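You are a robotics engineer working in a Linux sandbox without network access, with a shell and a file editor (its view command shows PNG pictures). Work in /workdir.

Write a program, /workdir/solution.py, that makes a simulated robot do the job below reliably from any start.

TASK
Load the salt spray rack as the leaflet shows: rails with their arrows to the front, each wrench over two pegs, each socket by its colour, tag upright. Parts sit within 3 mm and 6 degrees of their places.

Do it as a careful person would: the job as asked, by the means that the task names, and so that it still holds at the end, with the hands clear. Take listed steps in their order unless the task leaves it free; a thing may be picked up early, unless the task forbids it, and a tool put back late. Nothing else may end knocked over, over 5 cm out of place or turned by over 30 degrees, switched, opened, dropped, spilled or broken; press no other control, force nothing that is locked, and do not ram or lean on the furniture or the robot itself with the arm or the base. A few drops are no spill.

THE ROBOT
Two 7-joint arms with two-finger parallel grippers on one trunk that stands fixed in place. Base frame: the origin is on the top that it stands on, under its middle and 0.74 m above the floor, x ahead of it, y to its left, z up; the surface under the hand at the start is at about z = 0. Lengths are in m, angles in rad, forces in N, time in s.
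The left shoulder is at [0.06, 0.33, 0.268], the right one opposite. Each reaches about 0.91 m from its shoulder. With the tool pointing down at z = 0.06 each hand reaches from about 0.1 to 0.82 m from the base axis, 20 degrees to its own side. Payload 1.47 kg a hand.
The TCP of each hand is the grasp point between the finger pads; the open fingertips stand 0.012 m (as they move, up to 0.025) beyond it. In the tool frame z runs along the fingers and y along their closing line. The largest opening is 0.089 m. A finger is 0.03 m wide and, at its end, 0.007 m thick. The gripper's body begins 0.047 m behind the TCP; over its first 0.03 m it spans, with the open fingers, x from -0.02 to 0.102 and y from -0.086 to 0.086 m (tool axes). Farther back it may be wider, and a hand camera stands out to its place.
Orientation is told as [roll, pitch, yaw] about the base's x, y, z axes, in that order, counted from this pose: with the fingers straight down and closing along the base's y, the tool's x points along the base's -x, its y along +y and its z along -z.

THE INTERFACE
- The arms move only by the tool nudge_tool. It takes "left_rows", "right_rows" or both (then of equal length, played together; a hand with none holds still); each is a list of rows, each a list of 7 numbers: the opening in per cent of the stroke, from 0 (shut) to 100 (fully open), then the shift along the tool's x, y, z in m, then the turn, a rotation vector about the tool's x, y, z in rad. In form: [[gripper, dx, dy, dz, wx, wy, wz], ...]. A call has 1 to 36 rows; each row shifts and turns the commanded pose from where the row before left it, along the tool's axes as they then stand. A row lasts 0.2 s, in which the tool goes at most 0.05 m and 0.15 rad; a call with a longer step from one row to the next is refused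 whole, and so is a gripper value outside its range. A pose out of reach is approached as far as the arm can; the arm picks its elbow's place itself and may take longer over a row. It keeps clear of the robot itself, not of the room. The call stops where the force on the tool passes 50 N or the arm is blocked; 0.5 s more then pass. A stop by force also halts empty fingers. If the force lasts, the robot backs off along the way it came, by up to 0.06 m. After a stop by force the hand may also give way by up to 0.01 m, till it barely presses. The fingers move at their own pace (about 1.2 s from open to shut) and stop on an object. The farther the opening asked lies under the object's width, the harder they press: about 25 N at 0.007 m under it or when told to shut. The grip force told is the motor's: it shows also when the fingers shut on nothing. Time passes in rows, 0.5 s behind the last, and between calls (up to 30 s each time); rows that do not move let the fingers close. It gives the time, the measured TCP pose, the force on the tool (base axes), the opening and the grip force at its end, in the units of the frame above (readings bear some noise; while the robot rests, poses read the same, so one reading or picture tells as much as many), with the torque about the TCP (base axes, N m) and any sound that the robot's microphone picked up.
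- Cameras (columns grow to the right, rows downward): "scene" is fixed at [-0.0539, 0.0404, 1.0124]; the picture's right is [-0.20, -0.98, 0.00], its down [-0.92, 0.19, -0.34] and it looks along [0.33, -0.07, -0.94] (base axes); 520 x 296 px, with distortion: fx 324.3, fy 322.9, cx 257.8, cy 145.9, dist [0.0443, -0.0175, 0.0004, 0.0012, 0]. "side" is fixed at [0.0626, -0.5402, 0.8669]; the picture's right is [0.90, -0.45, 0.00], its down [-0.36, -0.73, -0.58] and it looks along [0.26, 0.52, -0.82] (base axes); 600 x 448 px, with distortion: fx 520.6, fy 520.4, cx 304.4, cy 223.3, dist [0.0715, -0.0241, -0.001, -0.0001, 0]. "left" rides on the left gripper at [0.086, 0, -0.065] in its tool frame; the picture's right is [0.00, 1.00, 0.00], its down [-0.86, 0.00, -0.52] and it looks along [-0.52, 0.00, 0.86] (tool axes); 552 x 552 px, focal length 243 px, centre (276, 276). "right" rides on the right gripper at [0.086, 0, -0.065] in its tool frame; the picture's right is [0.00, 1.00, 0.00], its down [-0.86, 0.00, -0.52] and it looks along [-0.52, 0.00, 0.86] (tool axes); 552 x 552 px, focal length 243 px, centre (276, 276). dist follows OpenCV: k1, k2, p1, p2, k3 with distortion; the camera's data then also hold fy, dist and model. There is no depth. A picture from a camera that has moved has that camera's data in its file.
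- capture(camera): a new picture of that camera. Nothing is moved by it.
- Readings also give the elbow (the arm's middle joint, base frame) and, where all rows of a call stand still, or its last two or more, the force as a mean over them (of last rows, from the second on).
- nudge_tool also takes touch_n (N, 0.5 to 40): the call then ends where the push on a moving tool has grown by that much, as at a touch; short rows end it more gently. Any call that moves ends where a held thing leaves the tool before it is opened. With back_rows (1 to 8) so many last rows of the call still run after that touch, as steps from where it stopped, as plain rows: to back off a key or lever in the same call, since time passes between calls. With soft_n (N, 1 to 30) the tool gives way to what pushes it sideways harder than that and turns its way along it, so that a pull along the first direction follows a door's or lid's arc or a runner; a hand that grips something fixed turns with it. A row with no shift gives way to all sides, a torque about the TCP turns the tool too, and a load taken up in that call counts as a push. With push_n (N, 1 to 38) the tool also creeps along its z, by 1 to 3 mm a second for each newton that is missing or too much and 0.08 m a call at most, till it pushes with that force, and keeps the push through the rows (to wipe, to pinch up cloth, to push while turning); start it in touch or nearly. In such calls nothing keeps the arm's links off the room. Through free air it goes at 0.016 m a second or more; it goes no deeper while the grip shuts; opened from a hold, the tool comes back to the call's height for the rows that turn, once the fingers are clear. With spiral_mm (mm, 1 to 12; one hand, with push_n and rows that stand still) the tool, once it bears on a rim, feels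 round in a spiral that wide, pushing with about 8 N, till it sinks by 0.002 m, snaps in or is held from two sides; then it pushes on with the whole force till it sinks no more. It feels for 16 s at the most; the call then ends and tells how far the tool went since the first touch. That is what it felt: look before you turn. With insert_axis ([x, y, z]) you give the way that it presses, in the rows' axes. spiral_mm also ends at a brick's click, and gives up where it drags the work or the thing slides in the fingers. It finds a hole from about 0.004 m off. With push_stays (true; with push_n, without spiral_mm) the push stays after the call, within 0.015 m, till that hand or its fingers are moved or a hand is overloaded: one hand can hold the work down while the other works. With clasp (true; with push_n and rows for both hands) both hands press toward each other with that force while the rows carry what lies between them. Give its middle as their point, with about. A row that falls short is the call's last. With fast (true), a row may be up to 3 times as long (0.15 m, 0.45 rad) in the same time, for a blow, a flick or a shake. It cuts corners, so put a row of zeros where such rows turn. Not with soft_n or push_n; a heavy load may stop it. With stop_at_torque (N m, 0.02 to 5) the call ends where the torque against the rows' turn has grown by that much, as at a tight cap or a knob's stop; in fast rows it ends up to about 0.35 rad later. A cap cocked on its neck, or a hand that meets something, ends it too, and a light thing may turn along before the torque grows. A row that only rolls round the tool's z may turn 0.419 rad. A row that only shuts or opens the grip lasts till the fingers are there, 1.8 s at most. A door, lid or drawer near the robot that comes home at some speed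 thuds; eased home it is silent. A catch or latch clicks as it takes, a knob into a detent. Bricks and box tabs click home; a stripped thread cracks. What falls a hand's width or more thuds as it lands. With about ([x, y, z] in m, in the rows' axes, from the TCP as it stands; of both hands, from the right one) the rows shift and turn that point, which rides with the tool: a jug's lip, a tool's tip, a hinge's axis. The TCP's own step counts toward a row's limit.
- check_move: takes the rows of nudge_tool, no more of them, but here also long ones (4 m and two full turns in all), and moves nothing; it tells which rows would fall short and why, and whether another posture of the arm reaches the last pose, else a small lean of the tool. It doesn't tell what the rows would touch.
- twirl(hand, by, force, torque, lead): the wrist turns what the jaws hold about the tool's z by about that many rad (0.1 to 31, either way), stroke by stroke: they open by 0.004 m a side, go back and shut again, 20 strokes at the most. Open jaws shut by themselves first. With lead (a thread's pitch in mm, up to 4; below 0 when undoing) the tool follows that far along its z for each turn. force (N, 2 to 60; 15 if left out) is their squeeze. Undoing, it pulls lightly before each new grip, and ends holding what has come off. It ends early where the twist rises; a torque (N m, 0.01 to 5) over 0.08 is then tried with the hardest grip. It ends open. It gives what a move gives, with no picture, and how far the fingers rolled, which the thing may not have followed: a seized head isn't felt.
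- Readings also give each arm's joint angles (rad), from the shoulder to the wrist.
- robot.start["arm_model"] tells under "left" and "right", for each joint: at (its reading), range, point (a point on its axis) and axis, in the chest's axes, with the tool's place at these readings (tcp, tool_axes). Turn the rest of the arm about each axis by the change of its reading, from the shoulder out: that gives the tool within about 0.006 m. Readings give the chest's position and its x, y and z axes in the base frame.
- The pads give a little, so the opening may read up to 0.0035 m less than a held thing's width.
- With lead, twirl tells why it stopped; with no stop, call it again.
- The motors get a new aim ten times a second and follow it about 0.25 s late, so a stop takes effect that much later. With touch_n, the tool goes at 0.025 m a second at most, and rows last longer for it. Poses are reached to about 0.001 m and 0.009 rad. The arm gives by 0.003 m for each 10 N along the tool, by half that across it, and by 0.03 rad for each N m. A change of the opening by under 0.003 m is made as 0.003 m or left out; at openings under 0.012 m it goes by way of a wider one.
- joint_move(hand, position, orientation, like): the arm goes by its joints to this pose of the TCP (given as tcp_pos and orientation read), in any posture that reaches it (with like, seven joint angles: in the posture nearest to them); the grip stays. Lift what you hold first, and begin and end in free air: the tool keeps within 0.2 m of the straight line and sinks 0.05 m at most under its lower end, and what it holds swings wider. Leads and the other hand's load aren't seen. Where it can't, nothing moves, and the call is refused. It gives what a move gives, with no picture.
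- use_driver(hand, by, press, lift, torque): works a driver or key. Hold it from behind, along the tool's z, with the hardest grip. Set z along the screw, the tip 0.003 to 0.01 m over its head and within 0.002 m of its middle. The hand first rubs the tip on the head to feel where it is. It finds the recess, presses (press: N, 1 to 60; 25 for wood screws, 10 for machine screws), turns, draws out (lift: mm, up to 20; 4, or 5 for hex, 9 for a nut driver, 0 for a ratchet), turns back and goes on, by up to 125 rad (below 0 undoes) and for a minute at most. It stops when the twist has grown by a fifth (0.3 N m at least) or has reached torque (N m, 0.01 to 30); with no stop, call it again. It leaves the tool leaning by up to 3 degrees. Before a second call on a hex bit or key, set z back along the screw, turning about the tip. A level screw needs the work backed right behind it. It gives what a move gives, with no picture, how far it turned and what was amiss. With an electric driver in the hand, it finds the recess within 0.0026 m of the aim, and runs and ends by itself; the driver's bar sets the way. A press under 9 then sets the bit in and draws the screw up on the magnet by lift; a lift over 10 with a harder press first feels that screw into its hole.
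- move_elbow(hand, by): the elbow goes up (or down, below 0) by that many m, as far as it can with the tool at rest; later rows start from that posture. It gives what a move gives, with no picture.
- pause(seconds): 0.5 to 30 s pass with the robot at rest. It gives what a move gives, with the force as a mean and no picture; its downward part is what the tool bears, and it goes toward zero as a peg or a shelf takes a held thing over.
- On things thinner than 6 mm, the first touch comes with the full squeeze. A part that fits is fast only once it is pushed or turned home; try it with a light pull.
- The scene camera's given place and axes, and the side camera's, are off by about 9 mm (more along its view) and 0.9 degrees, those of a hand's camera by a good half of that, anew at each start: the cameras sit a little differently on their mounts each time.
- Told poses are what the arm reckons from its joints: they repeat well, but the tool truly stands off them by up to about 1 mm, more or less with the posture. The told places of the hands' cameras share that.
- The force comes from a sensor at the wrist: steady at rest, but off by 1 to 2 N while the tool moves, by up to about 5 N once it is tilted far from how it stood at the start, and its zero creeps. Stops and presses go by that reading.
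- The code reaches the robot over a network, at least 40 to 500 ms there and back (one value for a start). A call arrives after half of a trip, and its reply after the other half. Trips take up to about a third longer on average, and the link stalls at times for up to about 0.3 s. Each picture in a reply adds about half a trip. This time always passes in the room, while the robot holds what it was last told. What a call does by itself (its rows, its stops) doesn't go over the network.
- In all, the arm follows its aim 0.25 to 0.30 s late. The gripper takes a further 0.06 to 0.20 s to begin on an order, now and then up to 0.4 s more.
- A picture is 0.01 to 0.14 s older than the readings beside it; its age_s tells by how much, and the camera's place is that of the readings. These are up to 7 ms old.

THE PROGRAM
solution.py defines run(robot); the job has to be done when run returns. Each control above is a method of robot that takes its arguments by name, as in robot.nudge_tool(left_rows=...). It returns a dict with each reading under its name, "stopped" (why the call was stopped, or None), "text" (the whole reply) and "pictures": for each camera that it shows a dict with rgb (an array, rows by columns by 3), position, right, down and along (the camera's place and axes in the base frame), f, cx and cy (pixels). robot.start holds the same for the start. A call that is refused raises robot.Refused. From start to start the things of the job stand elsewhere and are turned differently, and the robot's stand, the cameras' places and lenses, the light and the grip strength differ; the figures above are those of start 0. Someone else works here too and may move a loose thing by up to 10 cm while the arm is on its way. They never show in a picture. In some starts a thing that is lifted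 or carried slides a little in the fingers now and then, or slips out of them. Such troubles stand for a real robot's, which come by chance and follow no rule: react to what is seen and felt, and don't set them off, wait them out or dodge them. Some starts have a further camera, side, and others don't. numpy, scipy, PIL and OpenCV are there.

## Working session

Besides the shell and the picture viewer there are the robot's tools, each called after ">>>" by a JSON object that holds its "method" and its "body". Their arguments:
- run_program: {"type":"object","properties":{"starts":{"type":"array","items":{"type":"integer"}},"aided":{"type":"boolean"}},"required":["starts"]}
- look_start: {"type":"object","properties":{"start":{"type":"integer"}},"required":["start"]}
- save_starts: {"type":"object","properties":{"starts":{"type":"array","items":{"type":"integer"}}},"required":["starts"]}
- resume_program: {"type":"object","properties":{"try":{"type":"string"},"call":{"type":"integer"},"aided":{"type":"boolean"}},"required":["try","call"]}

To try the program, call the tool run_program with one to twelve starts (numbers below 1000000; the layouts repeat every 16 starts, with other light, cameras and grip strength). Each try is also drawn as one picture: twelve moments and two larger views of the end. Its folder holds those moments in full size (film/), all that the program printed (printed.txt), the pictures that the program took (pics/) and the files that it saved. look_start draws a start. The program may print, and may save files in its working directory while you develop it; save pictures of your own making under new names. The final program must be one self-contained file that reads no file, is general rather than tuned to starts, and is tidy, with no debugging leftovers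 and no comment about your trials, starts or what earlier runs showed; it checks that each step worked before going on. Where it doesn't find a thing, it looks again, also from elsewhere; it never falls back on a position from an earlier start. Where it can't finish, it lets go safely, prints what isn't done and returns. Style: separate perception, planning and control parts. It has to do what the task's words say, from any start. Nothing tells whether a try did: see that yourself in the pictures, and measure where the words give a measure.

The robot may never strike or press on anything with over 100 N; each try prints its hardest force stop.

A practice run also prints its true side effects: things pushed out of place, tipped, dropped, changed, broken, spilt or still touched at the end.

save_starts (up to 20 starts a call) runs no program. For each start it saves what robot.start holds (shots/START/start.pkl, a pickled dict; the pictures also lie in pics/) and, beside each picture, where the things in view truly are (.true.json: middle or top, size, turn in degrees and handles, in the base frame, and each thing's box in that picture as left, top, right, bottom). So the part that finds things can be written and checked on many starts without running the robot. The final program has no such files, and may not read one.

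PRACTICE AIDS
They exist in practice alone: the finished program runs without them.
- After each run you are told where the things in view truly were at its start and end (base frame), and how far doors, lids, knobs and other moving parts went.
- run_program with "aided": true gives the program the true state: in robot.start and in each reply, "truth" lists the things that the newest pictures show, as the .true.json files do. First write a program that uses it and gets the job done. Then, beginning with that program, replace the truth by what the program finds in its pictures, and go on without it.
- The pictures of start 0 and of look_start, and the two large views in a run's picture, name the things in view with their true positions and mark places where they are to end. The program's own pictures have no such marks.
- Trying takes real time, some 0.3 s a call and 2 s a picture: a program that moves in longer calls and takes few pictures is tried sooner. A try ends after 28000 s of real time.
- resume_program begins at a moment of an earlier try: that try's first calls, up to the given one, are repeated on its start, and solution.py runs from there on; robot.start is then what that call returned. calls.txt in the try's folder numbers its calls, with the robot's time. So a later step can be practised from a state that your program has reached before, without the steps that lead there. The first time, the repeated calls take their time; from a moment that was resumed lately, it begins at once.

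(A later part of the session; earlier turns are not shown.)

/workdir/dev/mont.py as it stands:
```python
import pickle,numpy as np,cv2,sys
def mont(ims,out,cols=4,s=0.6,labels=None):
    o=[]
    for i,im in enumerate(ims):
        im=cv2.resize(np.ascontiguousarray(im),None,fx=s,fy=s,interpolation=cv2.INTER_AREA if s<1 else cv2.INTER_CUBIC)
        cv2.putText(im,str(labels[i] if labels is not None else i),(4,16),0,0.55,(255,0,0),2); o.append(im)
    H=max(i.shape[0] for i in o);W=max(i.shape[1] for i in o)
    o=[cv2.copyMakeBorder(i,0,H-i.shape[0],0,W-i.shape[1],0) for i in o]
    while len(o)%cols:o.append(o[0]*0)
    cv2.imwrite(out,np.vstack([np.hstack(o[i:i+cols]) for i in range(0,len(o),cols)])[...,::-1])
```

```bash
cd /workdir && cat src/00_head.py src/20_things.py
```

```text
"""Loads the salt spray rack as its leaflet shows.

The file has four parts: geometry (poses and the shapes of the things), perception (finding
those shapes in the hand cameras' pictures), planning (grasps and arm postures) and control
(the moves, each one checked before the next).
"""
import copy
import itertools
from contextlib import suppress
from dataclasses import dataclass, field, replace
from functools import cache, cached_property, lru_cache

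import cv2
import numpy as np
from scipy.spatial import KDTree
from scipy.spatial.transform import Rotation

MM = 1e-3
DEG = np.pi / 180
X, Y, Z = np.eye(3)
DOWN = np.diag([-1.0, 1.0, -1.0])       # upside down: the tool's axes at roll, pitch and yaw 0


# ======================================================================================
# The things of the job (measures in mm) and their places on the rack
# ======================================================================================

MAST = np.array([-60, 0]) * MM
COLOURS = ('silver', 'black', 'gold', 'blue')           # of the sockets and the wrenches
PLATE = 14.0                                            # height of the rack's plate
SOCKET_PEGS = [(-112.0 + 48 * k, 85.2) for k in range(4)]
LABEL_Y = 63.3
RING, SLOT = (98.2, 78.3), (-113.3, 20.1)
RAIL_PLACE, RAIL_SPLAY = (75.2, -35.55), 15.9 * DEG     # of the right rail; the left one mirrors it
RAIL_PEGS = {'blue': (54.7, 3.35), 'gold': (18.25, 4.43), 'black': (-18.2, 5.5), 'silver': (-54.6, 6.55)}
# Half the length between the rings, their outer radius and thickness, both bores, the shaft's width.
WRENCHES = {'blue': (60.1, 8.2, 7.4, (4.3, 4.85), 8.4), 'gold': (70.1, 9.7, 8.0, (5.35, 5.9), 9.7),
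            'black': (80.2, 11.2, 8.6, (6.45, 7.05), 10.9), 'silver': (90.1, 12.7, 9.2, (7.65, 8.15), 12.1)}


def peg(shape, x, y, z0, z1, radius):
    shape.lathe(x, y, [(z0, radius), (z1 - 2, radius), (z1, radius - 1.15)])


def rack_shape():
    shape = Shape('slate', spacing=3.5, grain=7)
    shape.box(0, 0, 0, 13.6, 275.3, 231.6)
    plate = shape.hulls.pop()           # only its sides are closed to a search, for things may lie on it
    shape.hulls += [plate[[k, (k + 1) % 4, k + 4, (k + 1) % 4 + 4]] for k in range(4)]
    shape.colour, shape.spacing, shape.grain = 'white', 2.0, 3.0
    for (x, y), colour in zip(SOCKET_PEGS, ('white', 'black', 'gold', 'blue')):
        peg(shape, x, y, PLATE, 34, 5.5)
        shape.scrape(x, LABEL_Y, PLATE, 44, 14)
        label = shape.rectangle(x, LABEL_Y, 14.3, 42, 12)
        shape.patch(label, colour, 4)
        shape.hulls.append(label * MM)
    for side, (x, y) in itertools.product((-1, 1), ((65.2, -0.45), (85.2, -70.65))):
        peg(shape, side * x, y, PLATE, 30, 4.0)
    shape.lathe(*RING, [(PLATE, 21), (30, 21)], bore=16.7)
    shape.circle(*RING, 30, 16.7)
    shape.box(*SLOT, PLATE, 26, 44, 16)
    shape.rectangle(*SLOT, 26, 38.1, 7.3)
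    shape.scrape(*SLOT, 26, 39, 8)
    return shape


def rail_shape():
    shape = Shape('white')
    shape.box(0, 0, 0, 22, 22, 140)
    for y, radius in RAIL_PEGS.values():
        peg(shape, 0, y, 22, 36, radius)
    for y in (-36.45, 36.45):
        shape.scrape(0, y, 22, 11, 11)
        shape.circle(0, y, 22, 4.43)
    shape.scrape(0, 0, 22, 16, 17)
    shape.outline([(0, -7.7, 22), (7.2, 7.45, 22), (-7.2, 7.45, 22)])
    shape.patch([(-5.5, 6.5, 22), (5.5, 6.5, 22), (0, -5, 22), (0, -5, 22)], 'red', 2)
    return shape


def wrench_shape(colour):
    half, radius, thickness, bores, width = WRENCHES[colour]
    shape = Shape(colour, spacing=1.5, grain=3)
    for side, bore in zip((-1, 1), bores):
        shape.lathe(side * half, 0, [(-thickness / 2, radius - 0.2), (thickness / 2, radius - 0.3)], bore)
        shape.circle(side * half, 0, thickness / 2, bore)
    shape.spacing = 4.0
    shape.box(0, 0, -2.5, 2.5, 2 * (half - radius + 1), width)
    return shape


def socket_shape(colour):
    shape = Shape(colour, spacing=1.5, grain=3)
    shape.lathe(0, 0, [(0, 11.2), (15, 11.2), (18, 12.7), (37.3, 12.7), (38, 12.1)], bore=10.7)
    shape.outline([(10.7 * np.sin(angle), 10.7 * np.cos(angle), 38) for angle in np.arange(6) * np.pi / 3])
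    shape.circle(0, 0, 0, 7.2)
    shape.mirrors = colour == 'silver'
    return shape


def tag_shape():
    shape = Shape('gold', spacing=1.5, grain=3)
    shape.box(0, 0, 0, 46, 36, 4)
    shape.print = np.array([(np.array([x, 2 * side, 38]) * MM, side * Y) for x in range(-14, 15) for side in (-1, 1)])
    return shape


def tube_shape():
    shape = Shape('white', spacing=2.0)
    shape.lathe(0, 0, [(0, 15), (75, 15)], bore=11.85)
    shape.circle(0, 0, 75, 11.85)
    normals = [turn(angle * DEG * Z) @ X for angle in range(0, 360, 6)]
    shape.print = np.array([((15 * normal + 66 * Z) * MM, normal) for normal in normals])
    return shape


def funnel_shape():
    shape = Shape('orange', spacing=2.0)
    shape.lathe(0, 0, [(0, 9.5), (1.5, 11), (15, 11)], bore=11, rims=(0,))
    shape.lathe(0, 0, [(15, 17.7), (20, 17.7), (34, 28), (46, 28)], bore=25.4, rims=(-1,))
    shape.circle(0, 0, 46, 25.4)
    return shape


def tag_holder_shape():
    shape = Shape('white')
    shape.box(0, 0, 0, 5.7, 52, 36)
    shape.box(0, 0, 5.7, 18, 44, 16)
    return shape


def funnel_holder_shape():
    shape = Shape('white')
    shape.lathe(0, 0, [(0, 26), (5, 26)], bore=16)
    shape.lathe(0, 0, [(5, 16), (24, 16)], bore=11.9)
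    shape.circle(0, 0, 24, 11.9)
    return shape


def wrench_rest_shape():
    shape = Shape('wood', spacing=3.5, grain=4)
    for side in (-1, 1):
        shape.box(0, side * 37.5, 0, 14, 170, 12)
        shape.box(side * 80.5, 0, 0, 4, 9, 63)
    return shape


def leaflet_shape():
    shape = Shape('white', spacing=10, grain=8)
    foot, top = ([(-210, y, z), (210, y, z), (210, 193, z), (-210, 193, z)] for y, z in ((0, 2), (186, 264)))
    shape.solid(foot, top)
    shape.outline([foot[0], foot[1], top[1], top[0]])
    shape.patch([foot[0], foot[1], top[1], top[0]], 'white')
    for side in (0, 1):
        shape.patch([foot[side], foot[3 - side], top[3 - side], top[side]], None)
    shape.spacing = 5
    for picture in ([(60, 12), (143, 12), (143, 79), (60, 79)], [(-153, 28), (-70, 14), (-52, 63), (-135, 75)]):
        corners = np.array([(x, 0.579 * up, 2 + 0.815 * up) for x, up in picture])
        shape.outline(corners)
        shape.patch(corners, 'black')
    return shape


def instrument_stand_shape():
    shape = Shape('slate', spacing=4, grain=6)
    shape.box(0, 0, 0, 8, 188, 63)
    shape.box(0, 0, 102, 110, 188, 40)
    for side in (-1, 1):
        shape.box(side * 91, 0, 8, 102, 6, 40)
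    for x, colour, radius, top in ((-58, 'white', 16, 126), (0, 'blue', 12, 127), (58, 'red', 13, 139)):
        shape.colour = colour
        shape.lathe(x, 0, [(110, radius), (top, radius)])
    for y, colour in ((-90, 'gold'), (-133, 'orange'), (-176, 'orange')):       # the metal bars that lie behind it
        bar = np.array([(-148, y - 14, 22), (130, y - 14, 22), (130, y + 14, 22), (-148, y + 14, 22)])
        shape.patch(bar, colour, 14)
        shape.hulls.append(bar * MM)
    return shape


def surroundings_shape():
    """The two walls, the shelf and the tank that bound the work, with a margin, in the instrument stand's frame."""
    shape = Shape(spacing=500, grain=28)
    for a, b in (((345, -400), (345, 1330)), ((345, 1330), (-500, 1330))):
        shape.patch([(*a, 0), (*b, 0), (*b, 620), (*a, 620)], None)
    shape.box(250, -280, 0, 450, 190, 270)
    shape.box(-20, -360, 0, 150, 260, 250)
    return shape


def robot_shape():
    """The robot's two columns and its camera mast, in the base frame."""
    shape = Shape(spacing=50, grain=9)
    for side, (z0, z1, radius) in itertools.product((-1, 1), ((0, 12, 63), (12, 190, 50), (190, 340, 68))):
        shape.lathe(60, side * 330, [(z0, radius), (z1, radius)])
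    for side, z in itertools.product((-1, 1), range(0, 340, 9)):    # the robot keeps its hands this far off
        shape.hoop(60, side * 330, z, 71 if z < 190 else 88, None)
    shape.lathe(0, 0, [(0, 50), (68, 50)])
    shape.box(-2, 0, 68, 110, 156, 56)
    shape.lathe(*MAST / MM, [(112, 27), (700, 27)])
    return shape


@dataclass(eq=False)
class Grip:
    """Where a part may be pinched, in mm: how far past that point the fingertips reach, and how far
    it may lie off the middle of the pads."""
    middle: tuple
    axis: tuple
    width: float
    depths: tuple
    cost: float = 0.0
    offsets: tuple = (0,)


def round_grips(height, width, depths, cost=0.0, offsets=(0, -9, 9)):
    return [Grip((0, 0, height), (np.cos(angle), np.sin(angle), 0), width, depths, cost, offsets)
            for angle in np.arange(0, 180, 15) * DEG]


@dataclass(eq=False)
class Kind:
    """A sort of thing."""
    name: str
    shape: Shape
    period: float = 2 * np.pi           # the turn about z after which it fits as before; 0 if it is round
    stand: float = 0.0                  # the height of its frame where it is laid out
    grips: list = ()
    tumbles: tuple = ()                 # turns (degrees) that bring it from upright to another way to rest
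    fine_period: float = None           # the turn after which even its fine features are as the leaflet shows
    guises: tuple = (0,)                # the turns about z (degrees) that only fine features tell apart
    two_ended: bool = False             # whether it looks nearly the same end for end

    @property
    def turns(self):
        """The turns about z at which it fits its place."""
        return np.arange(0, 2 * np.pi - 1e-6, self.period or 15 * DEG)

    def as_shown(self, yaw):
        """Whether that turn leaves even its fine features as the leaflet shows them."""
        return not self.fine_period or np.cos(2 * np.pi * yaw / self.fine_period) > 0.99

    def lookalikes(self, fallen):
        """The changes of its pose that only its fine features tell."""
        ends = [pose(), pose(2 * self.shape.middle, DOWN)] if fallen and self.two_ended else [pose()]
        return [end @ flat_pose(0, 0, 0, yaw * DEG) for end in ends for yaw in self.guises]

    def rests(self, heights):
        """The poses in which it may rest on surfaces of these heights, its middle over the origin."""
        for height, tumble in itertools.product(heights, ((0, 0, 0), *self.tumbles)):
            rotation = turn(np.multiply(tumble, DEG))
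            x, y, _ = rotation @ self.shape.middle
            yield pose((-x, -y, height - (self.shape.corners @ rotation[2]).min()), rotation)


def wrench_kind(colour):
    half, radius, *_, width = WRENCHES[colour]
    spots = [x for x in range(-60, 61, 10) if abs(x) < half - radius - 17]
    grips = [Grip((x, 0, 0), axis, across, (8, 2.2), abs(x) / 15)
             for x in spots for axis, across in ((Y, width), (Z, 5))]
    return Kind(f'{colour} wrench', wrench_shape(colour), np.pi, 16.5 * MM, grips, tumbles=((90, 0, 0), (57, 0, 0)),
                fine_period=2 * np.pi, guises=(0, 180))


def socket_kind(colour):
    grips = round_grips(27, 25.4, (9, 3)) + round_grips(21, 25.4, (3,), 3, (-9, 9))
    grips.append(Grip((0, 0, 19), Z, 38, (8, 2), 2, (0, -9, 9)))
    return Kind(f'{colour} socket', socket_shape(colour), 0, grips=grips, tumbles=OVER,
                fine_period=np.pi / 3, guises=(0, 15, 30, 45), two_ended=True)


OVER = ((90, 0, 0), (180, 0, 0))
RACK = Kind('rack', rack_shape())
RAIL = Kind('rail', rail_shape(), tumbles=((0, 90, 0), (0, -90, 0), (90, 0, 0), (-90, 0, 0)), guises=(0, 180),
            grips=[Grip((0, y, 13), X, 22, (8, 2), abs(y) / 40) for y in range(-54, 55, 18)]
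            + [Grip((0, y, 18), Z, 36, (9, 6), 2 + abs(y) / 40, (0, -7, 7)) for y, _ in RAIL_PEGS.values()])
TAG = Kind('tag', tag_shape(), np.pi, 6 * MM, tumbles=((90, 0, 0), (0, 90, 0)), two_ended=True,
           grips=[Grip((0, 0, 34), Y, 4, (12, 4)), Grip((0, 0, 23), Y, 4, (1, -9), 1.5, (0, -12, 12)),
                  Grip((0, 0, 34), X, 36, (12, 4, 0.5), 1.5), Grip((0, 0, 12), X, 36, (4, 0.5), 3),
                  Grip((0, 0, 23), Z, 46, (4, 0.5), 3, (0, -12, 12))]
           + [Grip((0, 0, z), X, 36, (0.5,), 3, (-14.5, 14.5)) for z in (28, 38)])
TUBE = Kind('tube', tube_shape(), 0, tumbles=OVER, two_ended=True,
            grips=round_grips(58, 30, (12, 4)) + round_grips(40, 30, (8, 4), 1) + round_grips(17, 30, (4,), 2)
            + [Grip((0, 0, 37.5), Z, 75, (8, 2), 2, (0, -9, 9))])
FUNNEL = Kind('funnel', funnel_shape(), 0, tumbles=((62.4, 0, 0), *OVER),
              grips=round_grips(40, 56, (10, 4)) + round_grips(7, 22, (5, 2), 2, (0, -11, 11)))
TAG_HOLDER = Kind('tag holder', tag_holder_shape(), np.pi)
INSTRUMENT_STAND = Kind('instrument stand', instrument_stand_shape())
FURNITURE = [Kind('leaflet', leaflet_shape()), INSTRUMENT_STAND,
             Kind('funnel holder', funnel_holder_shape(), 0), Kind('wrench rest', wrench_rest_shape(), np.pi)]
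SURROUNDINGS = surroundings_shape()


@dataclass(eq=False)
class Step:
    """A part's place in the rack's frame, and how far it goes down over its pegs or into its hole."""
    name: str
    kind: Kind
    place: np.ndarray
    depth: float


def leaflet_steps():
    def step(name, kind, x, y, z, depth, yaw=0.0):
        return Step(name or kind.name, kind, flat_pose(x * MM, y * MM, z * MM, yaw), depth * MM)

    x, y = RAIL_PLACE
    steps = [step(f'{name} rail', RAIL, side * x, y, PLATE, 16, side * RAIL_SPLAY)
             for name, side in (('left', -1), ('right', 1))]
    steps += [step('', wrench_kind(colour), 0, y + along * np.cos(RAIL_SPLAY), 36 + WRENCHES[colour][2] / 2, 14)
              for colour, (along, _) in RAIL_PEGS.items()]
    steps += [step('', socket_kind(colour), *place, PLATE, 20) for colour, place in zip(COLOURS, SOCKET_PEGS)]
    return steps + [step('', TAG, *SLOT, PLATE, 12), step('', TUBE, *RING, PLATE, 16),
                    step('', FUNNEL, *RING, 74, 15)]


STEPS = leaflet_steps()
```

```bash
cd /workdir && cat src/70_job.py
```

```text
# ======================================================================================
# Control 2: the job
# ======================================================================================

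# Where each hand waits (x, y, z, twist), and from where it surveys the table (x, y, yaw in degrees).
PARKS = {'left': (0.30, 0.54, 0.35, -2.2), 'right': (0.32, -0.52, 0.36, 2.2)}
SURVEYS = {'left': ((0.36, -0.12, 15), (0.42, 0.16, 45), (0.38, 0.32, 90), (0.32, 0.40, 180), (0.28, 0.08, 180),
                    (0.13, 0.08, 150)),
           'right': ((0.38, -0.36, -80), (0.32, -0.28, 180))}
SHIFTS = ((0, 0), (0.03, -0.03), (0, 0.04))             # of the survey, if it has to be done again
TRIES = 14


class Job:
    def __init__(self, robot):
        self.arms = [Arm(robot, 'left'), Arm(robot, 'right')]
        self.arm = self.arms[0]         # the one at work; the other one is parked
        self.scene = Scene()
        self.hold = None                # the part in its hand
        self.sought = set()             # the other parts that a step has already searched for
        self.chance = np.random.default_rng(0)

    # ---- getting about

    def travel(self, tool):
        arm, hold = self.arm, self.hold
        planner = Planner(self.scene, hold and hold.part)
        arm.follow(planner.route(arm.reach, arm.aim, tool, max(arm.gap, arm.opening), hold and hold.pose))

    def park(self):
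        *position, twist = PARKS[self.arm.side]
        self.travel(self.arm.reach.tool(position, self.arm.reach.polar(position)[1], twist))

    def use(self, arm):
        if arm is not self.arm:
            self.park()
            self.arm = arm

    def straighten(self):
        """Takes the hand up into free air, and there brings the arm back to its plain posture."""
        reach = self.arm.reach
        azimuth, twist, _ = reach.posture(self.arm.tool)
        azimuth, twist = reach.sign * np.clip(reach.sign * azimuth, -0.9, 0.3), np.clip(twist, -2, 2)
        position = reach.point(0.36, azimuth, 0.35)
        self.travel(reach.tool(position, azimuth, twist))
        self.arm.straighten(position, twist)

    # ---- looking

    def look_at(self, spot, heights, twists):
        """Views of the spot, one for each height and twist of the hand."""
        views, planner = [], Planner(self.scene)
        for height, twist in zip(heights, twists):
            if (tool := planner.vantage(self.arm.reach, spot, height, twist)) is not None:
                self.travel(tool)
                views.append(self.arm.look())
        return views

    def survey(self, arm, shift):
        """Views of that arm's side of the table."""
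        self.use(arm)
        arm.opening, views = STROKE, []
        for x, y, yaw in SURVEYS[arm.side]:
            self.travel(tool_pose((x + shift[0], y + shift[1], 0.31), yaw * DEG))
            views.append(arm.look())
        return views

    def begin(self):
        """Raises both hands, calibrates their cameras on the rack and finds all things."""
        left, right = self.arms
        for arm in (right, left):
            radius, azimuth = arm.reach.polar(arm.tool[:3, 3])
            arm.follow([pose(arm.reach.point(min(radius, 0.42), azimuth, 0.36), arm.tool)])
        right.straighten(np.array(PARKS['right'][:3]), PARKS['right'][3])
        left.straighten(np.array([0.36, 0.1, 0.36]), -2.2)
        scene = self.scene
        for shift in SHIFTS:
            views = self.survey(left, shift)
            scene.find_rack(views)
            if scene.rack.lost:
                continue
            views += self.look_at(scene.rack.middle, (0.15, 0.19, 0.15), (1.75, 0, -1.9))
            views += self.survey(right, shift)
            views += self.look_at(scene.rack.middle, (0.15, 0.19, 0.15), (-1.9, 0, 1.75))
            calibrate([scene.rack], views, (28, 20, 14, 10, 7, 5, 3, 2, 2))
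            if all(credit(scene.rack, [view]) > FOUND for view in views if view.shows(scene.rack.skin).mean() > 0.5):
                scene.search([thing for thing in scene.furniture if thing.lost], views)
                if not any(thing.lost for thing in scene.furniture) or shift is SHIFTS[-1]:
                    return scene.search(scene.parts, views)
        raise Trouble('the rack was not found')

    def stand_by(self, spot):
        """Takes an open hand that can look at the spot, and gives the spot's radius and azimuth for it."""
        if self.arm.reach.polar(spot)[0] > 0.62:
            self.use(min(self.arms, key=lambda arm: arm.reach.polar(spot)[0]))
        self.arm.opening = STROKE
        return self.arm.reach.polar(spot)

    def look_closer(self, part, views):
        """Looks at both ends or faces of a part that may have fallen over, and settles anew how it lies."""
        _, azimuth = self.stand_by(part.middle)
        x, y, _ = part.pose[:3, 1 if part.kind is TAG else 2]
        for heading in np.arctan2(y, x) + np.array([0, np.pi]):
            spot = part.middle + 0.075 * turn(heading * Z) @ X
            views = views + self.look_at(spot, [0.1], [np.clip(wrap(heading - azimuth), -2.2, 2.2)])
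        part.lost, part.leads = True, part.leads[:-1]
        self.scene.search([part], views, around(part.middle, 0.07), fallen=True)

    def find(self, thing):
        """Searches for a lost thing: around its last place first, and then all over the table."""
        def search(views, area):
            scene.review(views)
            lost = [other for other in (scene.rack, *scene.parts) if other.lost]
            scene.search(lost, views, area, fallen=True)
            for other in lost:
                if other.kind.two_ended and not other.lost:
                    self.look_closer(other, views)

        scene, shift = self.scene, self.chance.uniform(-0.025, 0.025, 3)
        if thing.pose[2, 3] > -1:
            spot = thing.middle
            radius, _ = self.stand_by(spot)
            twist = np.copysign(1.9 if radius > 0.24 else 0.8, self.arm.reach.posture(self.arm.tool)[1])
            if views := self.look_at(spot + shift, (0.18, 0.18, 0.18), (twist, 0, -twist)):
                search(views, around(spot, 0.22))
        if thing.lost:
            arms = sorted(self.arms, key=lambda arm: arm is not self.arm)
            search([view for arm in arms for view in self.survey(arm, shift)], TABLE)
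        if thing.lost:
            raise Trouble(f'the {thing.kind.name} was not found')

    # ---- one part

    def plan(self, step, parts):
        """The next move. If there is none, the parts are to be looked at anew."""
        hands = [(arm.reach, arm.tool, 0.4 * (arm is not self.arm)) for arm in self.arms]
        if move := next_move(self.scene, step, parts, hands):
            return move
        for part in parts:
            part.lost = True
        raise Trouble(f'no way was found to take the {step.name} to its place')

    def feasible(self, move, planner):
        """Asks the robot whether its arm can go the whole way. If not, the pose in question is barred."""
        arm, grasp = self.arm, move.grasp
        pick, place = raised(move.pick, HOVER), raised(move.place, HOVER)
        for second_go in (False, True):
            if second_go or (arm.askew and distance(arm.tool, pick) > 0.02):
                self.straighten()
            there = [*planner.route(arm.reach, arm.aim, pick, grasp.gap), move.pick, move.pick]
            onward = [*planner.route(arm.reach, pick, place, grasp.width, inverse(grasp.tool)), move.place]
            if arm.can_follow(there + onward):
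                return True
        arm.reach.barred.append(move.place if arm.can_follow(there) else move.pick)
        return False

    def approach(self, step):
        """Brings a hand over the part to be moved next, and gives the move as planned on a look from there."""
        scene, seen = self.scene, None
        for _ in range(10):
            parts = [part for part in scene.of_kind(step.kind) if part not in scene.rack.mates]
            for thing in (scene.rack, *parts, *(part for part in scene.parts if (step, part) not in self.sought)):
                if thing.lost:
                    self.sought.add((step, thing))
                    self.find(thing)
                    return None
            move = self.plan(step, [seen] if seen in parts else parts)
            hover = raised(move.pick, HOVER)
            if move.part is seen and close_to(self.arm.tool, hover, 0.012, 0.3):
                return move
            self.use(next(arm for arm in self.arms if arm.reach is move.reach))
            seen = None
            if self.feasible(move, Planner(scene, move.part)):
                self.arm.opening = move.grasp.gap
                self.travel(hover)
                view, seen = self.arm.look(), move.part
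                scene.check(seen, [view])
                if not seen.lost:
                    seen.read_features([view], scene.others(seen))
                scene.review([view])
        raise Trouble(f'the {step.name} could not be approached')

    def pick(self, move):
        """Comes down on the part with a last look, takes it and lifts it."""
        arm, part, scene = self.arm, move.part, self.scene
        if abs(arm.opening - move.grasp.gap) > MM:
            arm.open_to(move.grasp.gap)
        expected = move.pick
        arm.reach.barred.append(expected)       # until it has worked
        arm.follow([raised(expected, HOVER * 0.9), raised(expected, 0.03)], 0.005, touch_n=6)
        scene.check(part, [arm.look()])
        if part.lost or distance(move.pick, expected) > 5 * MM:
            raise Trouble(f'the {part.kind.name} is no longer where it was')
        pick = pose(move.pick[:3, 3], expected)
        arm.follow([raised(pick, 0.027), raised(pick, 5 * MM)], 0.005, touch_n=6)
        grazing = lowest(pick, finger_boxes(move.grasp.width)) < 2 * MM
        if arm.try_path([raised(pick, -4 * MM * grazing)], 0.0015, touch_n=4):
            arm.rise(0.5 * MM, 0.002)
        arm.open_to(0)
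        if arm.holds and -4 * MM < arm.gap - move.grasp.width < 2.5 * MM:
            view, closing = arm.look(), arm.tool[:3, 1]
            centred = shifted(part.pose, closing * (closing @ (arm.tool[:3, 3] - pick[:3, 3])))
            score, place = part.match(centred, [view], part.slack / 4, (3, 2), scene.others(part))
            if score > GONE or move.grasp.width < 4.5 * MM:     # between the fingers, little shows of a thin part
                part.mates, part.leads, part.pose = [], [], place
                arm.reach.barred.pop()
                self.hold = Hold(part, view)
                arm.rise(0.02, 0.007)
                return arm.rise(HOVER - 0.02, 0.025)
        arm.open_to(min(max(move.grasp.gap, arm.gap + 8 * MM), STROKE))
        part.lost = True
        raise Trouble(f'the fingers did not close on the {part.kind.name}')

    def drag(self, move):
        """Presses the shut fingertips on the part and draws it along."""
        arm = self.arm
        move.part.lost = True
        arm.follow([raised(move.pick, HOVER * 0.9), raised(move.pick, 5 * MM)], 0.005, touch_n=6)
        arm.try_path([raised(move.pick, -8 * MM)], 0.0015, touch_n=4)
        arm.try_path([arm.aim] * 5 + [shifted(arm.aim, (move.goal - move.part.pose)[:3, 3])], 0.003, push_n=6)
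        arm.open_to(0.01)
        arm.rise(HOVER, 0.015)

    def line_up(self, move, step, height):
        """Brings the held part to that height over its goal, as the hand's camera sees the two."""
        arm, hold, scene = self.arm, self.hold, self.scene
        turned = inverse(scene.goal(step)) @ move.goal
        for _ in range(4):
            view = arm.look()
            if not hold.update(view):
                raise Trouble(f'the {hold.part.kind.name} is not as it was in the hand')
            if move.final:
                scene.check_rack(view)
                if scene.rack.lost:
                    raise Trouble('the rack is no longer where it was')
                move.goal = scene.goal(step) @ turned
            ready = raised(hold.tool_for(move.goal), height)
            if close_to(arm.tool, ready, 3 * MM, 2 * DEG):
                return
            arm.follow([raised(ready, max(0, arm.aim[2, 3] - ready[2, 3])), ready], 0.005, touch_n=6)

    def lower(self, tool, height):
        """Lowers the held part from that height until it bears, and gives how far over the pose that was."""
        self.arm.try_path([raised(tool, height), raised(tool, -4 * MM)], 0.0015, touch_n=4)
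        return self.arm.tool[2, 3] - tool[2, 3]

    def put(self, move, step):
        """Sets the held part on its goal, and tells whether it went all the way down."""
        arm, hold = self.arm, self.hold
        depth = step.depth if move.final else 0
        self.travel(raised(hold.tool_for(move.goal), HOVER))
        if hold.edge_on:
            hold.measure_droop(arm.look())
        for _ in range(3):
            self.line_up(move, step, depth + 7 * MM)
            seat = hold.tool_for(move.goal)
            if self.lower(seat, depth + 5 * MM) > 2.5 * MM and move.final:
                arm.try_path([pose((*arm.aim[:2, 3], seat[2, 3]), seat)], 0.001, touch_n=7)
                if arm.tool[2, 3] - seat[2, 3] > depth - 3 * MM:
                    arm.feel_down()
            left = arm.tool[2, 3] - seat[2, 3]
            if left < depth - 3 * MM or not move.final:
                return left < 2.5 * MM
            arm.rise(depth + 7 * MM - left, 0.004)
        raise Trouble(f'the {step.name} did not go onto its place')

    def let_go(self, gap):
        """Opens the hand and lifts it off the part, which counts as lost until it is seen again."""
        arm, part = self.arm, self.hold.part
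        part.pose, part.lost, self.hold = arm.tool @ self.hold.pose, True, None
        arm.open_to(gap)
        arm.rise(0.03, 0.008)
        arm.opening = STROKE
        arm.rise(HOVER - 0.03, 0.025)

    def confirm(self, move):
        """Looks whether the part has stayed where it was put."""
        arm, part, scene = self.arm, move.part, self.scene
        view = arm.look()
        part.pose, part.slack = move.goal, RESTING
        if move.final:
            scene.rack.mates.append(part)
            scene.check_rack(view)
        scene.check(part, [view], SEATED if move.final else RESTING)
        if part.kind is RAIL and not part.lost:
            part.read_features([view], scene.others(part))
        if part.kind.two_ended and part.strayed and move.final:
            self.look_closer(part, [view])

    def do(self, step):
        """Makes one move toward a step. Whether the step is then done is told by what the scene shows."""
        move = self.approach(step)
        if move and not move.grasp.width:
            self.drag(move)
        elif move:
            self.pick(move)
            down = self.put(move, step)
            self.let_go(move.grasp.gap)
            if down:
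                self.confirm(move)

    def recover(self):
        """Puts a part that the hand still holds back where it came from, and lifts the hand clear."""
        arm, hold = self.arm, self.hold
        if hold:
            with suppress(Trouble):
                if arm.holds:
                    arm.rise(0.03, 0.007)
                    self.travel(raised(hold.tool_for(hold.part.home), HOVER))
                    arm.follow([raised(hold.tool_for(hold.part.home), 0.02)], 0.005, touch_n=6)
            with suppress(Trouble):
                if arm.holds:
                    self.lower(raised(arm.aim, -arm.aim[2, 3]), arm.aim[2, 3])
            with suppress(Trouble):
                self.let_go(hold.gap + 9 * MM)
        with suppress(Trouble):
            arm.try_path([raised(arm.aim, max(0.01, 0.14 - arm.aim[2, 3]))], 0.015)

    def inspect(self):
        """Looks the loaded rack over from three sides."""
        scene = self.scene
        views = self.look_at(scene.rack.middle, (0.2, 0.2, 0.2), (1.9, 0, -1.9))
        scene.check(scene.rack, views)
        for part in scene.parts:
            scene.check_seat(part, views)
        for rail in scene.of_kind(RAIL):
            if not rail.lost:
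                rail.read_features(views, scene.others(rail))

    def load(self):
        """Does the leaflet's steps in their order, until a last look shows every part in its place."""
        tries, inspected = dict.fromkeys(STEPS, 0), False
        while (steps := self.scene.steps_left()) or not inspected:
            try:
                if steps:
                    step, inspected = steps[0], False
                    tries[step] += 1
                    if tries[step] > TRIES:
                        return
                    self.do(step)
                else:
                    inspected = True
                    self.inspect()
            except Trouble as trouble:
                print(f'Trying again: {trouble}.')
                self.recover()


def run(robot):
    job = Job(robot)
    try:
        job.begin()
        job.load()
        job.park()
    except (Trouble, robot.Refused) as trouble:
        print(f'Stopped: {trouble}.')
        job.recover()
    steps = job.scene.steps_left()
    print('Not done: ' + ', '.join(step.name for step in steps) if steps else 'The rack is loaded.')
```

```bash
cd /workdir && ls v | head -100; ls *.png *.md *.txt 2>/dev/null; ls runs/028_start127/pics | wc -l; ls runs/028_start127/film
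```

```text
a.png
b.png
lefts.png
scenes0.png
scenes1.png
sv.png
200
00_0s.png
01_27s.png
02_58s.png
03_106s.png
04_135s.png
05_173s.png
06_217s.png
07_277s.png
08_343s.png
09_404s.png
10_504s.png
11_623s.png
```

```bash
cd /workdir && cat dev/pv.py dev/frompics.py; ls runs/028_start127/pics | tail -30; cat runs/028_start127/calls.txt | tail -80 | cut -c1-110
```

```text
"""pv.py run cols scale n... : montage of a run's own pictures"""
import sys,glob,cv2; sys.path.insert(0,'/workdir/dev')
from mont import mont
d,cols,s,*ns=sys.argv[1:]
fs=[glob.glob('/workdir/runs/%s/pics/%03d_*.png'%(d,int(n)))[0] for n in ns]
mont([cv2.imread(f)[60:440,86:466,::-1] for f in fs],'/workdir/v/a.png',int(cols),float(s),ns)
"""views of a clean run, from its pictures"""
from lib import *
import json
R0=load_run('026_start110'); n0=[n for n,r in enumerate(R0) if r[0]=='capture'][0]; r=R0[n0-1][2]; p=R0[n0][2]['pictures']['left']
_tool=pose(r['left_tcp_pos'],Rotation.from_euler('xyz',r['left_orientation']).as_matrix()@DOWN)
MOUNT=inverse(_tool)@pose(p['position'],np.c_[p['right'],p['down'],p['along']])
def pic_view(d,n,cams,gap=STROKE):
    f=glob.glob('/workdir/runs/%s/pics/%03d_*.png'%(d,n))[0]; p=json.load(open(f[:-4]+'.json')); p['rgb']=cv2.imread(f)[...,::-1].copy()
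    side=f[:-4].split('_')[-1]; told=pose(p['position'],Rotation.from_matrix(np.c_[p['right'],p['down'],p['along']]).as_matrix())
    v=View(p,cams[side],told@inverse(MOUNT),gap); v.rgb=p['rgb']; v.n=n; v.side=side; return v
def pic_begin(d):
    ns=sorted(int(os.path.basename(f).split('_')[0]) for f in glob.glob('/workdir/runs/%s/pics/*.png'%d)); ns=[n for n in ns if n][:14]
    cams={'left':Camera(),'right':Camera()}; V=[pic_view(d,n,cams) for n in ns]; S=Scene(); S.find_rack(V[:6]); calibrate([S.rack],V,(28,20,14,10,7,5,3,2,2))
    S.search(S.furniture,V); S.search(S.parts,V); return S,cams
302_left.json
302_left.png
304_left.json
304_left.png
308_left.json
308_left.png
312_left.json
312_left.png
314_left.json
314_left.png
320_left.json
320_left.png
323_left.json
323_left.png
325_left.json
325_left.png
329_left.json
329_left.png
333_left.json
333_left.png
335_left.json
335_left.png
341_left.json
341_left.png
343_left.json
343_left.png
345_left.json
345_left.png
347_left.json
347_left.png
228 470.9 s capture
229 472.7 s nudge_tool
230 474.3 s nudge_tool
231 477.0 s nudge_tool
232 477.1 s capture
233 480.9 s nudge_tool
234 481.1 s capture
235 486.2 s nudge_tool
236 487.4 s nudge_tool
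237 489.3 s nudge_tool
238 490.7 s nudge_tool
239 490.9 s capture
240 491.6 s check_move
241 495.9 s nudge_tool
242 496.0 s capture
243 499.5 s nudge_tool
244 499.6 s capture
245 502.0 s nudge_tool
246 503.8 s nudge_tool
247 505.3 s nudge_tool
248 505.4 s capture
249 507.2 s nudge_tool
250 508.9 s nudge_tool
251 513.1 s nudge_tool
252 513.3 s capture
253 513.5 s capture
254 517.6 s nudge_tool
255 517.8 s capture
256 522.0 s nudge_tool
257 523.3 s nudge_tool
258 525.2 s nudge_tool
259 526.9 s nudge_tool
260 527.1 s capture
261 528.7 s check_move
262 534.1 s nudge_tool
263 534.3 s capture
264 537.8 s nudge_tool
265 538.0 s capture
266 540.4 s nudge_tool
267 542.2 s nudge_tool
268 543.7 s nudge_tool
269 543.8 s capture
270 545.6 s nudge_tool
271 547.3 s nudge_tool
272 551.0 s nudge_tool
273 551.1 s capture
274 555.0 s nudge_tool
275 555.2 s capture
276 559.8 s nudge_tool
277 560.8 s nudge_tool
278 562.7 s nudge_tool
279 564.3 s nudge_tool
280 564.4 s capture
281 566.4 s check_move
282 569.4 s nudge_tool
283 569.6 s capture
284 573.5 s nudge_tool
285 573.6 s capture
286 576.0 s nudge_tool
287 577.9 s nudge_tool
288 579.7 s nudge_tool
289 579.8 s capture
290 581.7 s nudge_tool
291 583.4 s nudge_tool
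292 586.1 s nudge_tool
293 586.2 s capture
294 590.3 s nudge_tool
295 590.4 s capture
296 595.0 s nudge_tool
297 596.3 s nudge_tool
298 598.1 s nudge_tool
299 599.6 s nudge_tool
300 599.7 s capture
301 604.9 s nudge_tool
302 605.1 s capture
303 609.6 s nudge_tool
304 609.8 s capture
305 614.4 s nudge_tool
306 614.5 s capture
307 622.7 s nudge_tool
```

```bash
cd /workdir && cat src/40_scene.py
```

```text
# ======================================================================================
# Perception 3: the scene
# ======================================================================================

TABLE = np.array([(-0.12, -0.68), (0.8, 0.65)])
ROBOT = Body(robot_shape(), pose())
NOWHERE = pose((0, 0, -10))
FOUND, GONE = 0.36, 0.24                # the credit that shows a thing to be at a place, or not to be there
RESTING, SEATED, FALLEN = slack_of(4, 0.3, 0.4, 5), slack_of(1.5, 0.5, 0.3, 2), slack_of(4, 6, 3, 6)
VIVID = ('blue', 'gold', 'orange')      # paints that no other one is taken for
WIDE, NEAR = (10, 6, 4, 2.5, 2), (4, 2.5, 2)


def credit(body, views, blockers=()):
    """How well the views show the body there. White takes on the table's colour in the shade, so it counts less."""
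    edges, colours = likeness(body, views, blockers)
    return max(edges * min(1, colours / 0.6), edges - 0.3 if body.shape.colour == 'white' else 0)


def overlap(a, b):
    """Whether two bodies take up the same room."""
    if np.linalg.norm(a.middle - b.middle) > a.shape.radius + b.shape.radius:
        return False
    return any(np.mean(one.shape.clearance(apply(inverse(one.pose), other.skin[::5])) < 0.5 * MM) > 0.4
               for one, other in ((a, b), (b, a)))


def borne(body, others):
    """Whether the body rests on something: it neither floats nor has sunk into the table."""
    points = np.vstack([apply(body.pose, body.shape.corners), body.skin])
    gaps = (other.shape.clearance(apply(inverse(other.pose), points)).min() for other in others
            if np.linalg.norm(other.middle - body.middle) < other.shape.radius + body.shape.radius)
    return points[:, 2].min() > -4.5 * MM and min([points[:, 2].min(), *gaps]) < 4 * MM


def around(point, reach):
    return np.clip([point[:2] - reach, point[:2] + reach], *TABLE)


@dataclass
class Find:
    """A place where a thing of that kind may be, and the slack that its way of resting leaves it."""
    credit: float
    pose: np.ndarray
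    kind: Kind
    slack: np.ndarray

    @property
    def body(self):
        return Body(self.kind.shape, self.pose)


class Thing(Body):
    """A loose thing where it was last seen. It is lost until found, and once that place shows empty."""

    def __init__(self, kind):
        super().__init__(kind.shape, raised(NOWHERE, kind.stand))
        self.kind, self.lost, self.slack = kind, True, RESTING
        self.home = self.pose           # where it was last seen at rest
        self.mates = []                 # the things that go along with it
        self.strayed = False            # whether it has had to be searched for, and so may have turned over
        self.leads = []                 # where searches have put it since it was last in the hand

    def mates_at(self, place):
        """Its mates, if it were at that place. They go along only while it is upright."""
        return [Body(mate.shape, place @ inverse(self.pose) @ mate.pose) for mate in self.mates if place[2, 2] > 0.98]

    def move(self, place):
        bodies = self.mates_at(place)
        for mate, body in zip(self.mates, bodies):
            mate.pose = body.pose
        self.pose, self.home, self.lost, self.mates = place, place, False, self.mates if bodies else []

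    def match(self, place, views, slack, reaches, blockers, axes=None):
        """The credit and the pose of its best fit to the views near that place."""
        body = fit(Body(self.shape, place), views, slack, reaches, blockers, axes, self.mates_at(place))
        return credit(body, views, [*blockers, *self.mates_at(body.pose)]), body.pose

    def finds(self, mosaic, ways, slacks, blockers=()):
        """Its fits at the most likely places of the mosaic, where it rests in one of the (pose, period) ways."""
        def may_be(body):
            return (ROBOT.shape.clearance(body.skin[::5]).min() > -4 * MM
                    and likeness(body, mosaic.views, blockers)[1] > 0.2)

        places = [(score - 0.04 * rank * (len(ways) > 1), place) for rest, period in ways
                  for rank, (score, place) in enumerate(mosaic.places(self.shape, rest, period, 8))]
        places = sorted(places, key=lambda entry: -entry[0])[:12 + 2 * len(ways)]
        least = 0.6 * places[0][0] * (len(ways) == 1)
        places = [place for score, place in places if score > least and may_be(Body(self.shape, place))]
        reaches = np.geomspace(2.8 * mosaic.cell / MM, 2.5, 4)
        return [Find(*self.match(place, mosaic.views, slack, reaches, blockers), self.kind, slack)
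                for place, slack in itertools.product(places, slacks)]

    def fallen_finds(self, mosaic, known, goals):
        """The same for any way of resting, be it cocked in one of its goals.

        The best fits are shaken, in case they have caught on wrong edges.
        """
        def trust(find):
            letdowns = sum(np.linalg.norm(find.body.middle - lead) < 0.02 for lead in self.leads)
            return (0.9 if find.slack is FALLEN else 1) * 0.87 ** min(letdowns, 3)

        def sound(finds):
            finds = [replace(find, credit=find.credit * trust(find)) for find in finds
                     if borne(find.body, [*known, *self.mates_at(find.pose)])]
            return sorted(finds, key=lambda find: -find.credit)

        def cocked(goal):
            for axis, angle in itertools.product((X, Y), (-0.4, -0.15, 0.15, 0.4)):
                start = raised(goal, 5 * MM) @ pose(self.shape.middle, turn(angle * axis)) @ pose(-self.shape.middle)
                yield Find(*self.match(start, mosaic.views, FALLEN, WIDE[1:], known), kind, FALLEN)

        def shaken(find):
            middle, long = pose(find.body.middle), np.ptp(self.shape.corners[:, 0]) > 0.1
            for share, change in zip(np.linspace(-1, 1, 14), itertools.cycle(kind.lookalikes(True))):
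                shakes = (stepped(chance.normal(0, find.slack * scale)) for scale in (0.6, (1, 1, 1, 3, 3, 1)))
                nudge, jolt = (middle @ shake @ inverse(middle) @ find.pose @ change for shake in shakes)
                slid = find.pose @ pose(0.055 * share * X)
                spun = middle @ flat_pose(0, 0, 0, 2.7 * share) @ inverse(middle) @ find.pose
                for start, reaches in ((nudge, NEAR), (jolt, WIDE[1:]), (slid if long else spun, WIDE[1:])):
                    yield Find(*self.match(start, mosaic.views, find.slack, reaches, known), kind, find.slack)

        kind, chance = self.kind, np.random.default_rng(0)
        rests = [flat_pose(0, 0, kind.stand), *kind.rests(np.array([0, PLATE, 28, 42]) * MM)]
        ways = [(rest, kind.period if rest[2, 2] ** 2 > 0.99 else 2 * np.pi) for rest in rests]
        finds = sound([*self.finds(mosaic, ways, [RESTING, FALLEN], known), *itertools.chain(*map(cocked, goals))])
        for slack, upright in itertools.product((RESTING, FALLEN), (False, True)):
            alike = [find for find in finds if find.slack is slack and (abs(find.pose[2, 2]) > 0.8) == upright]
            if alike and finds[0].credit < 0.7:
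                finds = sound([*shaken(alike[0])]) + finds
                finds.sort(key=lambda find: -find.credit)
        return finds

    def read_features(self, views, blockers, fallen=False):
        """Settles which it has of the poses that look nearly alike."""
        def worth(score, place):
            return score + 3 * sum(printed(Body(self.shape, place), view, blockers) for view in views)

        if len(changes := self.kind.lookalikes(fallen)) > 1:
            fits = [self.match(self.pose @ change, views, self.slack, NEAR, blockers) for change in changes]
            self.move(max(fits, key=lambda entry: worth(*entry))[1])


class Hold:
    """A part in the hand. The camera rides with it, so its picture stays the same unless it slides."""
    STILL = np.array([0.01 * MM, MM, 0.01 * MM, 0.02 * DEG, 0.002 * DEG, 0.2 * DEG])     # along the tool's axes
    SLIDING = np.array([MM, 0.5 * MM, 3 * MM, 0.02 * DEG, 1.5 * DEG, 0.2 * DEG])

    def __init__(self, part, view):
        self.part, self.gap = part, view.gap
        self.shape, self.pose = as_seen(part, view), inverse(view.tool) @ part.pose
        self.down = -view.tool[2, :3]       # the way that its weight drew it as it was lifted
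        self.edge_on = part.kind is TAG and abs(self.pose[1, 1]) > 0.9

    def measure_droop(self, view):
        """Finds how far the tag has slid. Seen edge-on, only the end of its colour in the picture tells that."""
        drops = np.arange(0, 25, 0.5) * MM
        corners = apply(self.pose, self.shape.corners * (1, 0, 1)) + drops[:, None, None] * self.down
        outlines = view.project(apply(view.tool, corners))
        ends = outlines[np.arange(len(drops)), outlines[..., 1].argmin(1)]
        gains = sample(view.paint('gold'), [ends - (0, 0.5)], cv2.INTER_LINEAR)[0] / 255 - 0.5
        worth = np.cumsum(gains * -np.diff(ends[:, 1], prepend=ends[0, 1])) - 0.8 * (drops > 0) - 30 * drops
        self.pose = shifted(self.pose, drops[worth.argmax()] * self.down)

    def update(self, view):
        """Brings the part's pose in the tool's frame up to date, and tells whether the view shows the part."""
        def fitted(drop, slack, reaches):
            start = Body(self.shape, view.tool @ shifted(self.pose, drop * self.down))
            body = fit(start, [view], slack, reaches, (), view.tool)
            match = Match(body, view, 2)
            return match.support() / match.weight.sum() if match.size else 0, inverse(view.tool) @ body.pose

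        still = fitted(0, self.STILL, NEAR)
        slid = max((fitted(drop * MM, self.SLIDING, WIDE[1:]) for drop in range(0, 21, 4)), key=lambda entry: entry[0])
        support, self.pose = slid if slid[0] > still[0] + 0.15 and not self.edge_on else still
        self.part.pose = view.tool @ self.pose
        return support > 0.33

    def tool_for(self, place):
        return place @ inverse(self.pose)


class Scene:
    def __init__(self):
        self.rack, self.tag_holder = Thing(RACK), Thing(TAG_HOLDER)
        self.parts = [Thing(step.kind) for step in STEPS]
        self.furniture = [Thing(kind) for kind in FURNITURE]
        self.of_kind(TAG)[0].mates = [self.tag_holder]

    def of_kind(self, kind):
        return [thing for thing in (*self.parts, *self.furniture) if thing.kind is kind]

    @property
    def surroundings(self):
        return Body(SURROUNDINGS, self.of_kind(INSTRUMENT_STAND)[0].pose)

    def others(self, *left_out):
        things = (self.rack, self.tag_holder, *self.furniture, *self.parts)
        return [ROBOT, *(thing for thing in things if thing.pose[2, 3] > -1 and thing not in left_out)]

    def find_rack(self, views):
        """Finds the rack before the cameras are calibrated, and calibrates them roughly on it."""
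        for _, place in Mosaic(views, TABLE, 6 * MM).places(RACK.shape, pose(), RACK.period, 2):
            body = Body(RACK.shape, place)
            calibrate([body], views, (22, 16, 12, 8, 5, 3))
            if credit(body, views) > FOUND:
                return self.rack.move(body.pose)
            for view in views:
                view.camera.correction = pose()

    def search(self, things, views, area=TABLE, fallen=False):
        """Searches the area for lost things: as they are laid out or, if fallen, resting in any way."""
        @cache
        def mosaic_of(cell, colour):
            masked = [body for body in known if colour is None or colour in body.shape.paint]
            return Mosaic([view.without(masked) for view in views], area, cell)

        known = self.others(*things, *(mate for thing in things for mate in thing.mates))
        known = [body for body in known if body is ROBOT or body is self.tag_holder or not body.lost]
        finds = []
        for kind, thing in {thing.kind: thing for thing in things}.items():
            vivid = fallen and kind.shape.colour in VIVID
            mosaic = mosaic_of(6 * MM if kind.shape.radius > 0.11 else 2.5 * MM, kind.shape.colour if vivid else None)
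            if fallen and kind.grips:
                goals = [self.goal(step) for step in STEPS if step.kind is kind and not self.rack.lost]
                likely = [(goal, SEATED) for goal in goals]
                likely += [(other.home, RESTING) for other in things if other.kind is kind]
                finds += [Find(*thing.match(place, views, slack, NEAR, known), kind, RESTING)
                          for place, slack in likely]
                finds += thing.fallen_finds(mosaic, known, goals)
            else:
                finds += thing.finds(mosaic, [(flat_pose(0, 0, kind.stand), kind.period)], [RESTING])
        for find in sorted(finds, key=lambda find: -find.credit):
            thing = next((thing for thing in things if thing.lost and thing.kind is find.kind), None)
            if thing and find.credit > FOUND and not any(overlap(find.body, other) for other in known):
                thing.move(find.pose)
                thing.slack, thing.strayed = find.slack, fallen
                thing.leads += [thing.middle] * fallen
                thing.read_features(views, known, fallen)
                known.append(thing)

    def check(self, thing, views, slack=None, least=FOUND):
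        """Refines a thing's pose from views that show it, or finds that it is lost."""
        blockers = self.others(thing, *thing.mates)
        for reaches in (NEAR, WIDE):
            score, place = thing.match(thing.pose, views, thing.slack if slack is None else slack, reaches, blockers)
            if score > (0.5 if reaches is NEAR else least):
                return thing.move(place)
        thing.lost = True

    def check_rack(self, view):
        """Places the rack as this one view has it, which takes out the arm's error in its present posture."""
        self.rack.move(flat_pose(*self.rack.pose[:2, 3], 0, yaw_of(self.rack.pose)))
        self.check(self.rack, [view], slack_of(3, 0.1, 0.3, 2), GONE)
        self.rack.lost &= view.shows(self.rack.skin[::4], self.others(self.rack)).mean() > 0.15

    def check_seat(self, part, views):
        """Checks a part that should be in its place, also against the chance that it has stuck higher up."""
        blockers = self.others(part)
        self.check(part, views, SEATED)
        stuck, _ = part.match(raised(part.pose, 5 * MM), views, FALLEN, WIDE, blockers)
        part.lost |= stuck > credit(part, views, blockers) + 0.06

    def review(self, views):
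        """Checks the loose parts that the views show well: they may have been moved or knocked over."""
        for part in self.loose_parts():
            blockers = self.others(part, *part.mates)
            showing = [view for view in views if view.shows(part.skin[::4], blockers).mean() > 0.8]
            if showing and credit(part, showing, blockers) < FOUND:
                self.check(part, showing, least=GONE if len(showing) == 1 else FOUND)

    def loose_parts(self):
        return [part for part in self.parts if not part.lost and part not in self.rack.mates]

    def goal(self, step):
        """Where a step's part belongs. The funnel goes by the tube, which has some play in its ring."""
        goal = self.rack.pose @ step.place
        if step.kind is FUNNEL:
            tube = self.of_kind(TUBE)[0]
            goal[:2, 3] = apply(tube.pose, (0, 0, 68 * MM))[:2]
        return goal

    def sits(self, part, step):
        """Whether the part is in the step's place, well within the 3 mm and 6 degrees allowed."""
        if part.lost or part.kind is not step.kind:
            return False
        error = inverse(self.rack.pose @ step.place) @ part.pose
        twist = part.kind.period and np.abs(wrap(yaw_of(error) - part.kind.turns)).min()
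        return (np.linalg.norm(apply(error, part.shape.middle) - part.shape.middle) < 2.7 * MM
                and max(twist, angle_between(error[:3, 2], Z)) < 5 * DEG)

    def steps_left(self):
        """The steps that are not done. The parts of the others now go along with the rack."""
        self.rack.mates = [part for part in self.parts if any(self.sits(part, step) for step in STEPS)]
        return [step for step in STEPS if not any(self.sits(part, step) for part in self.rack.mates)]
```

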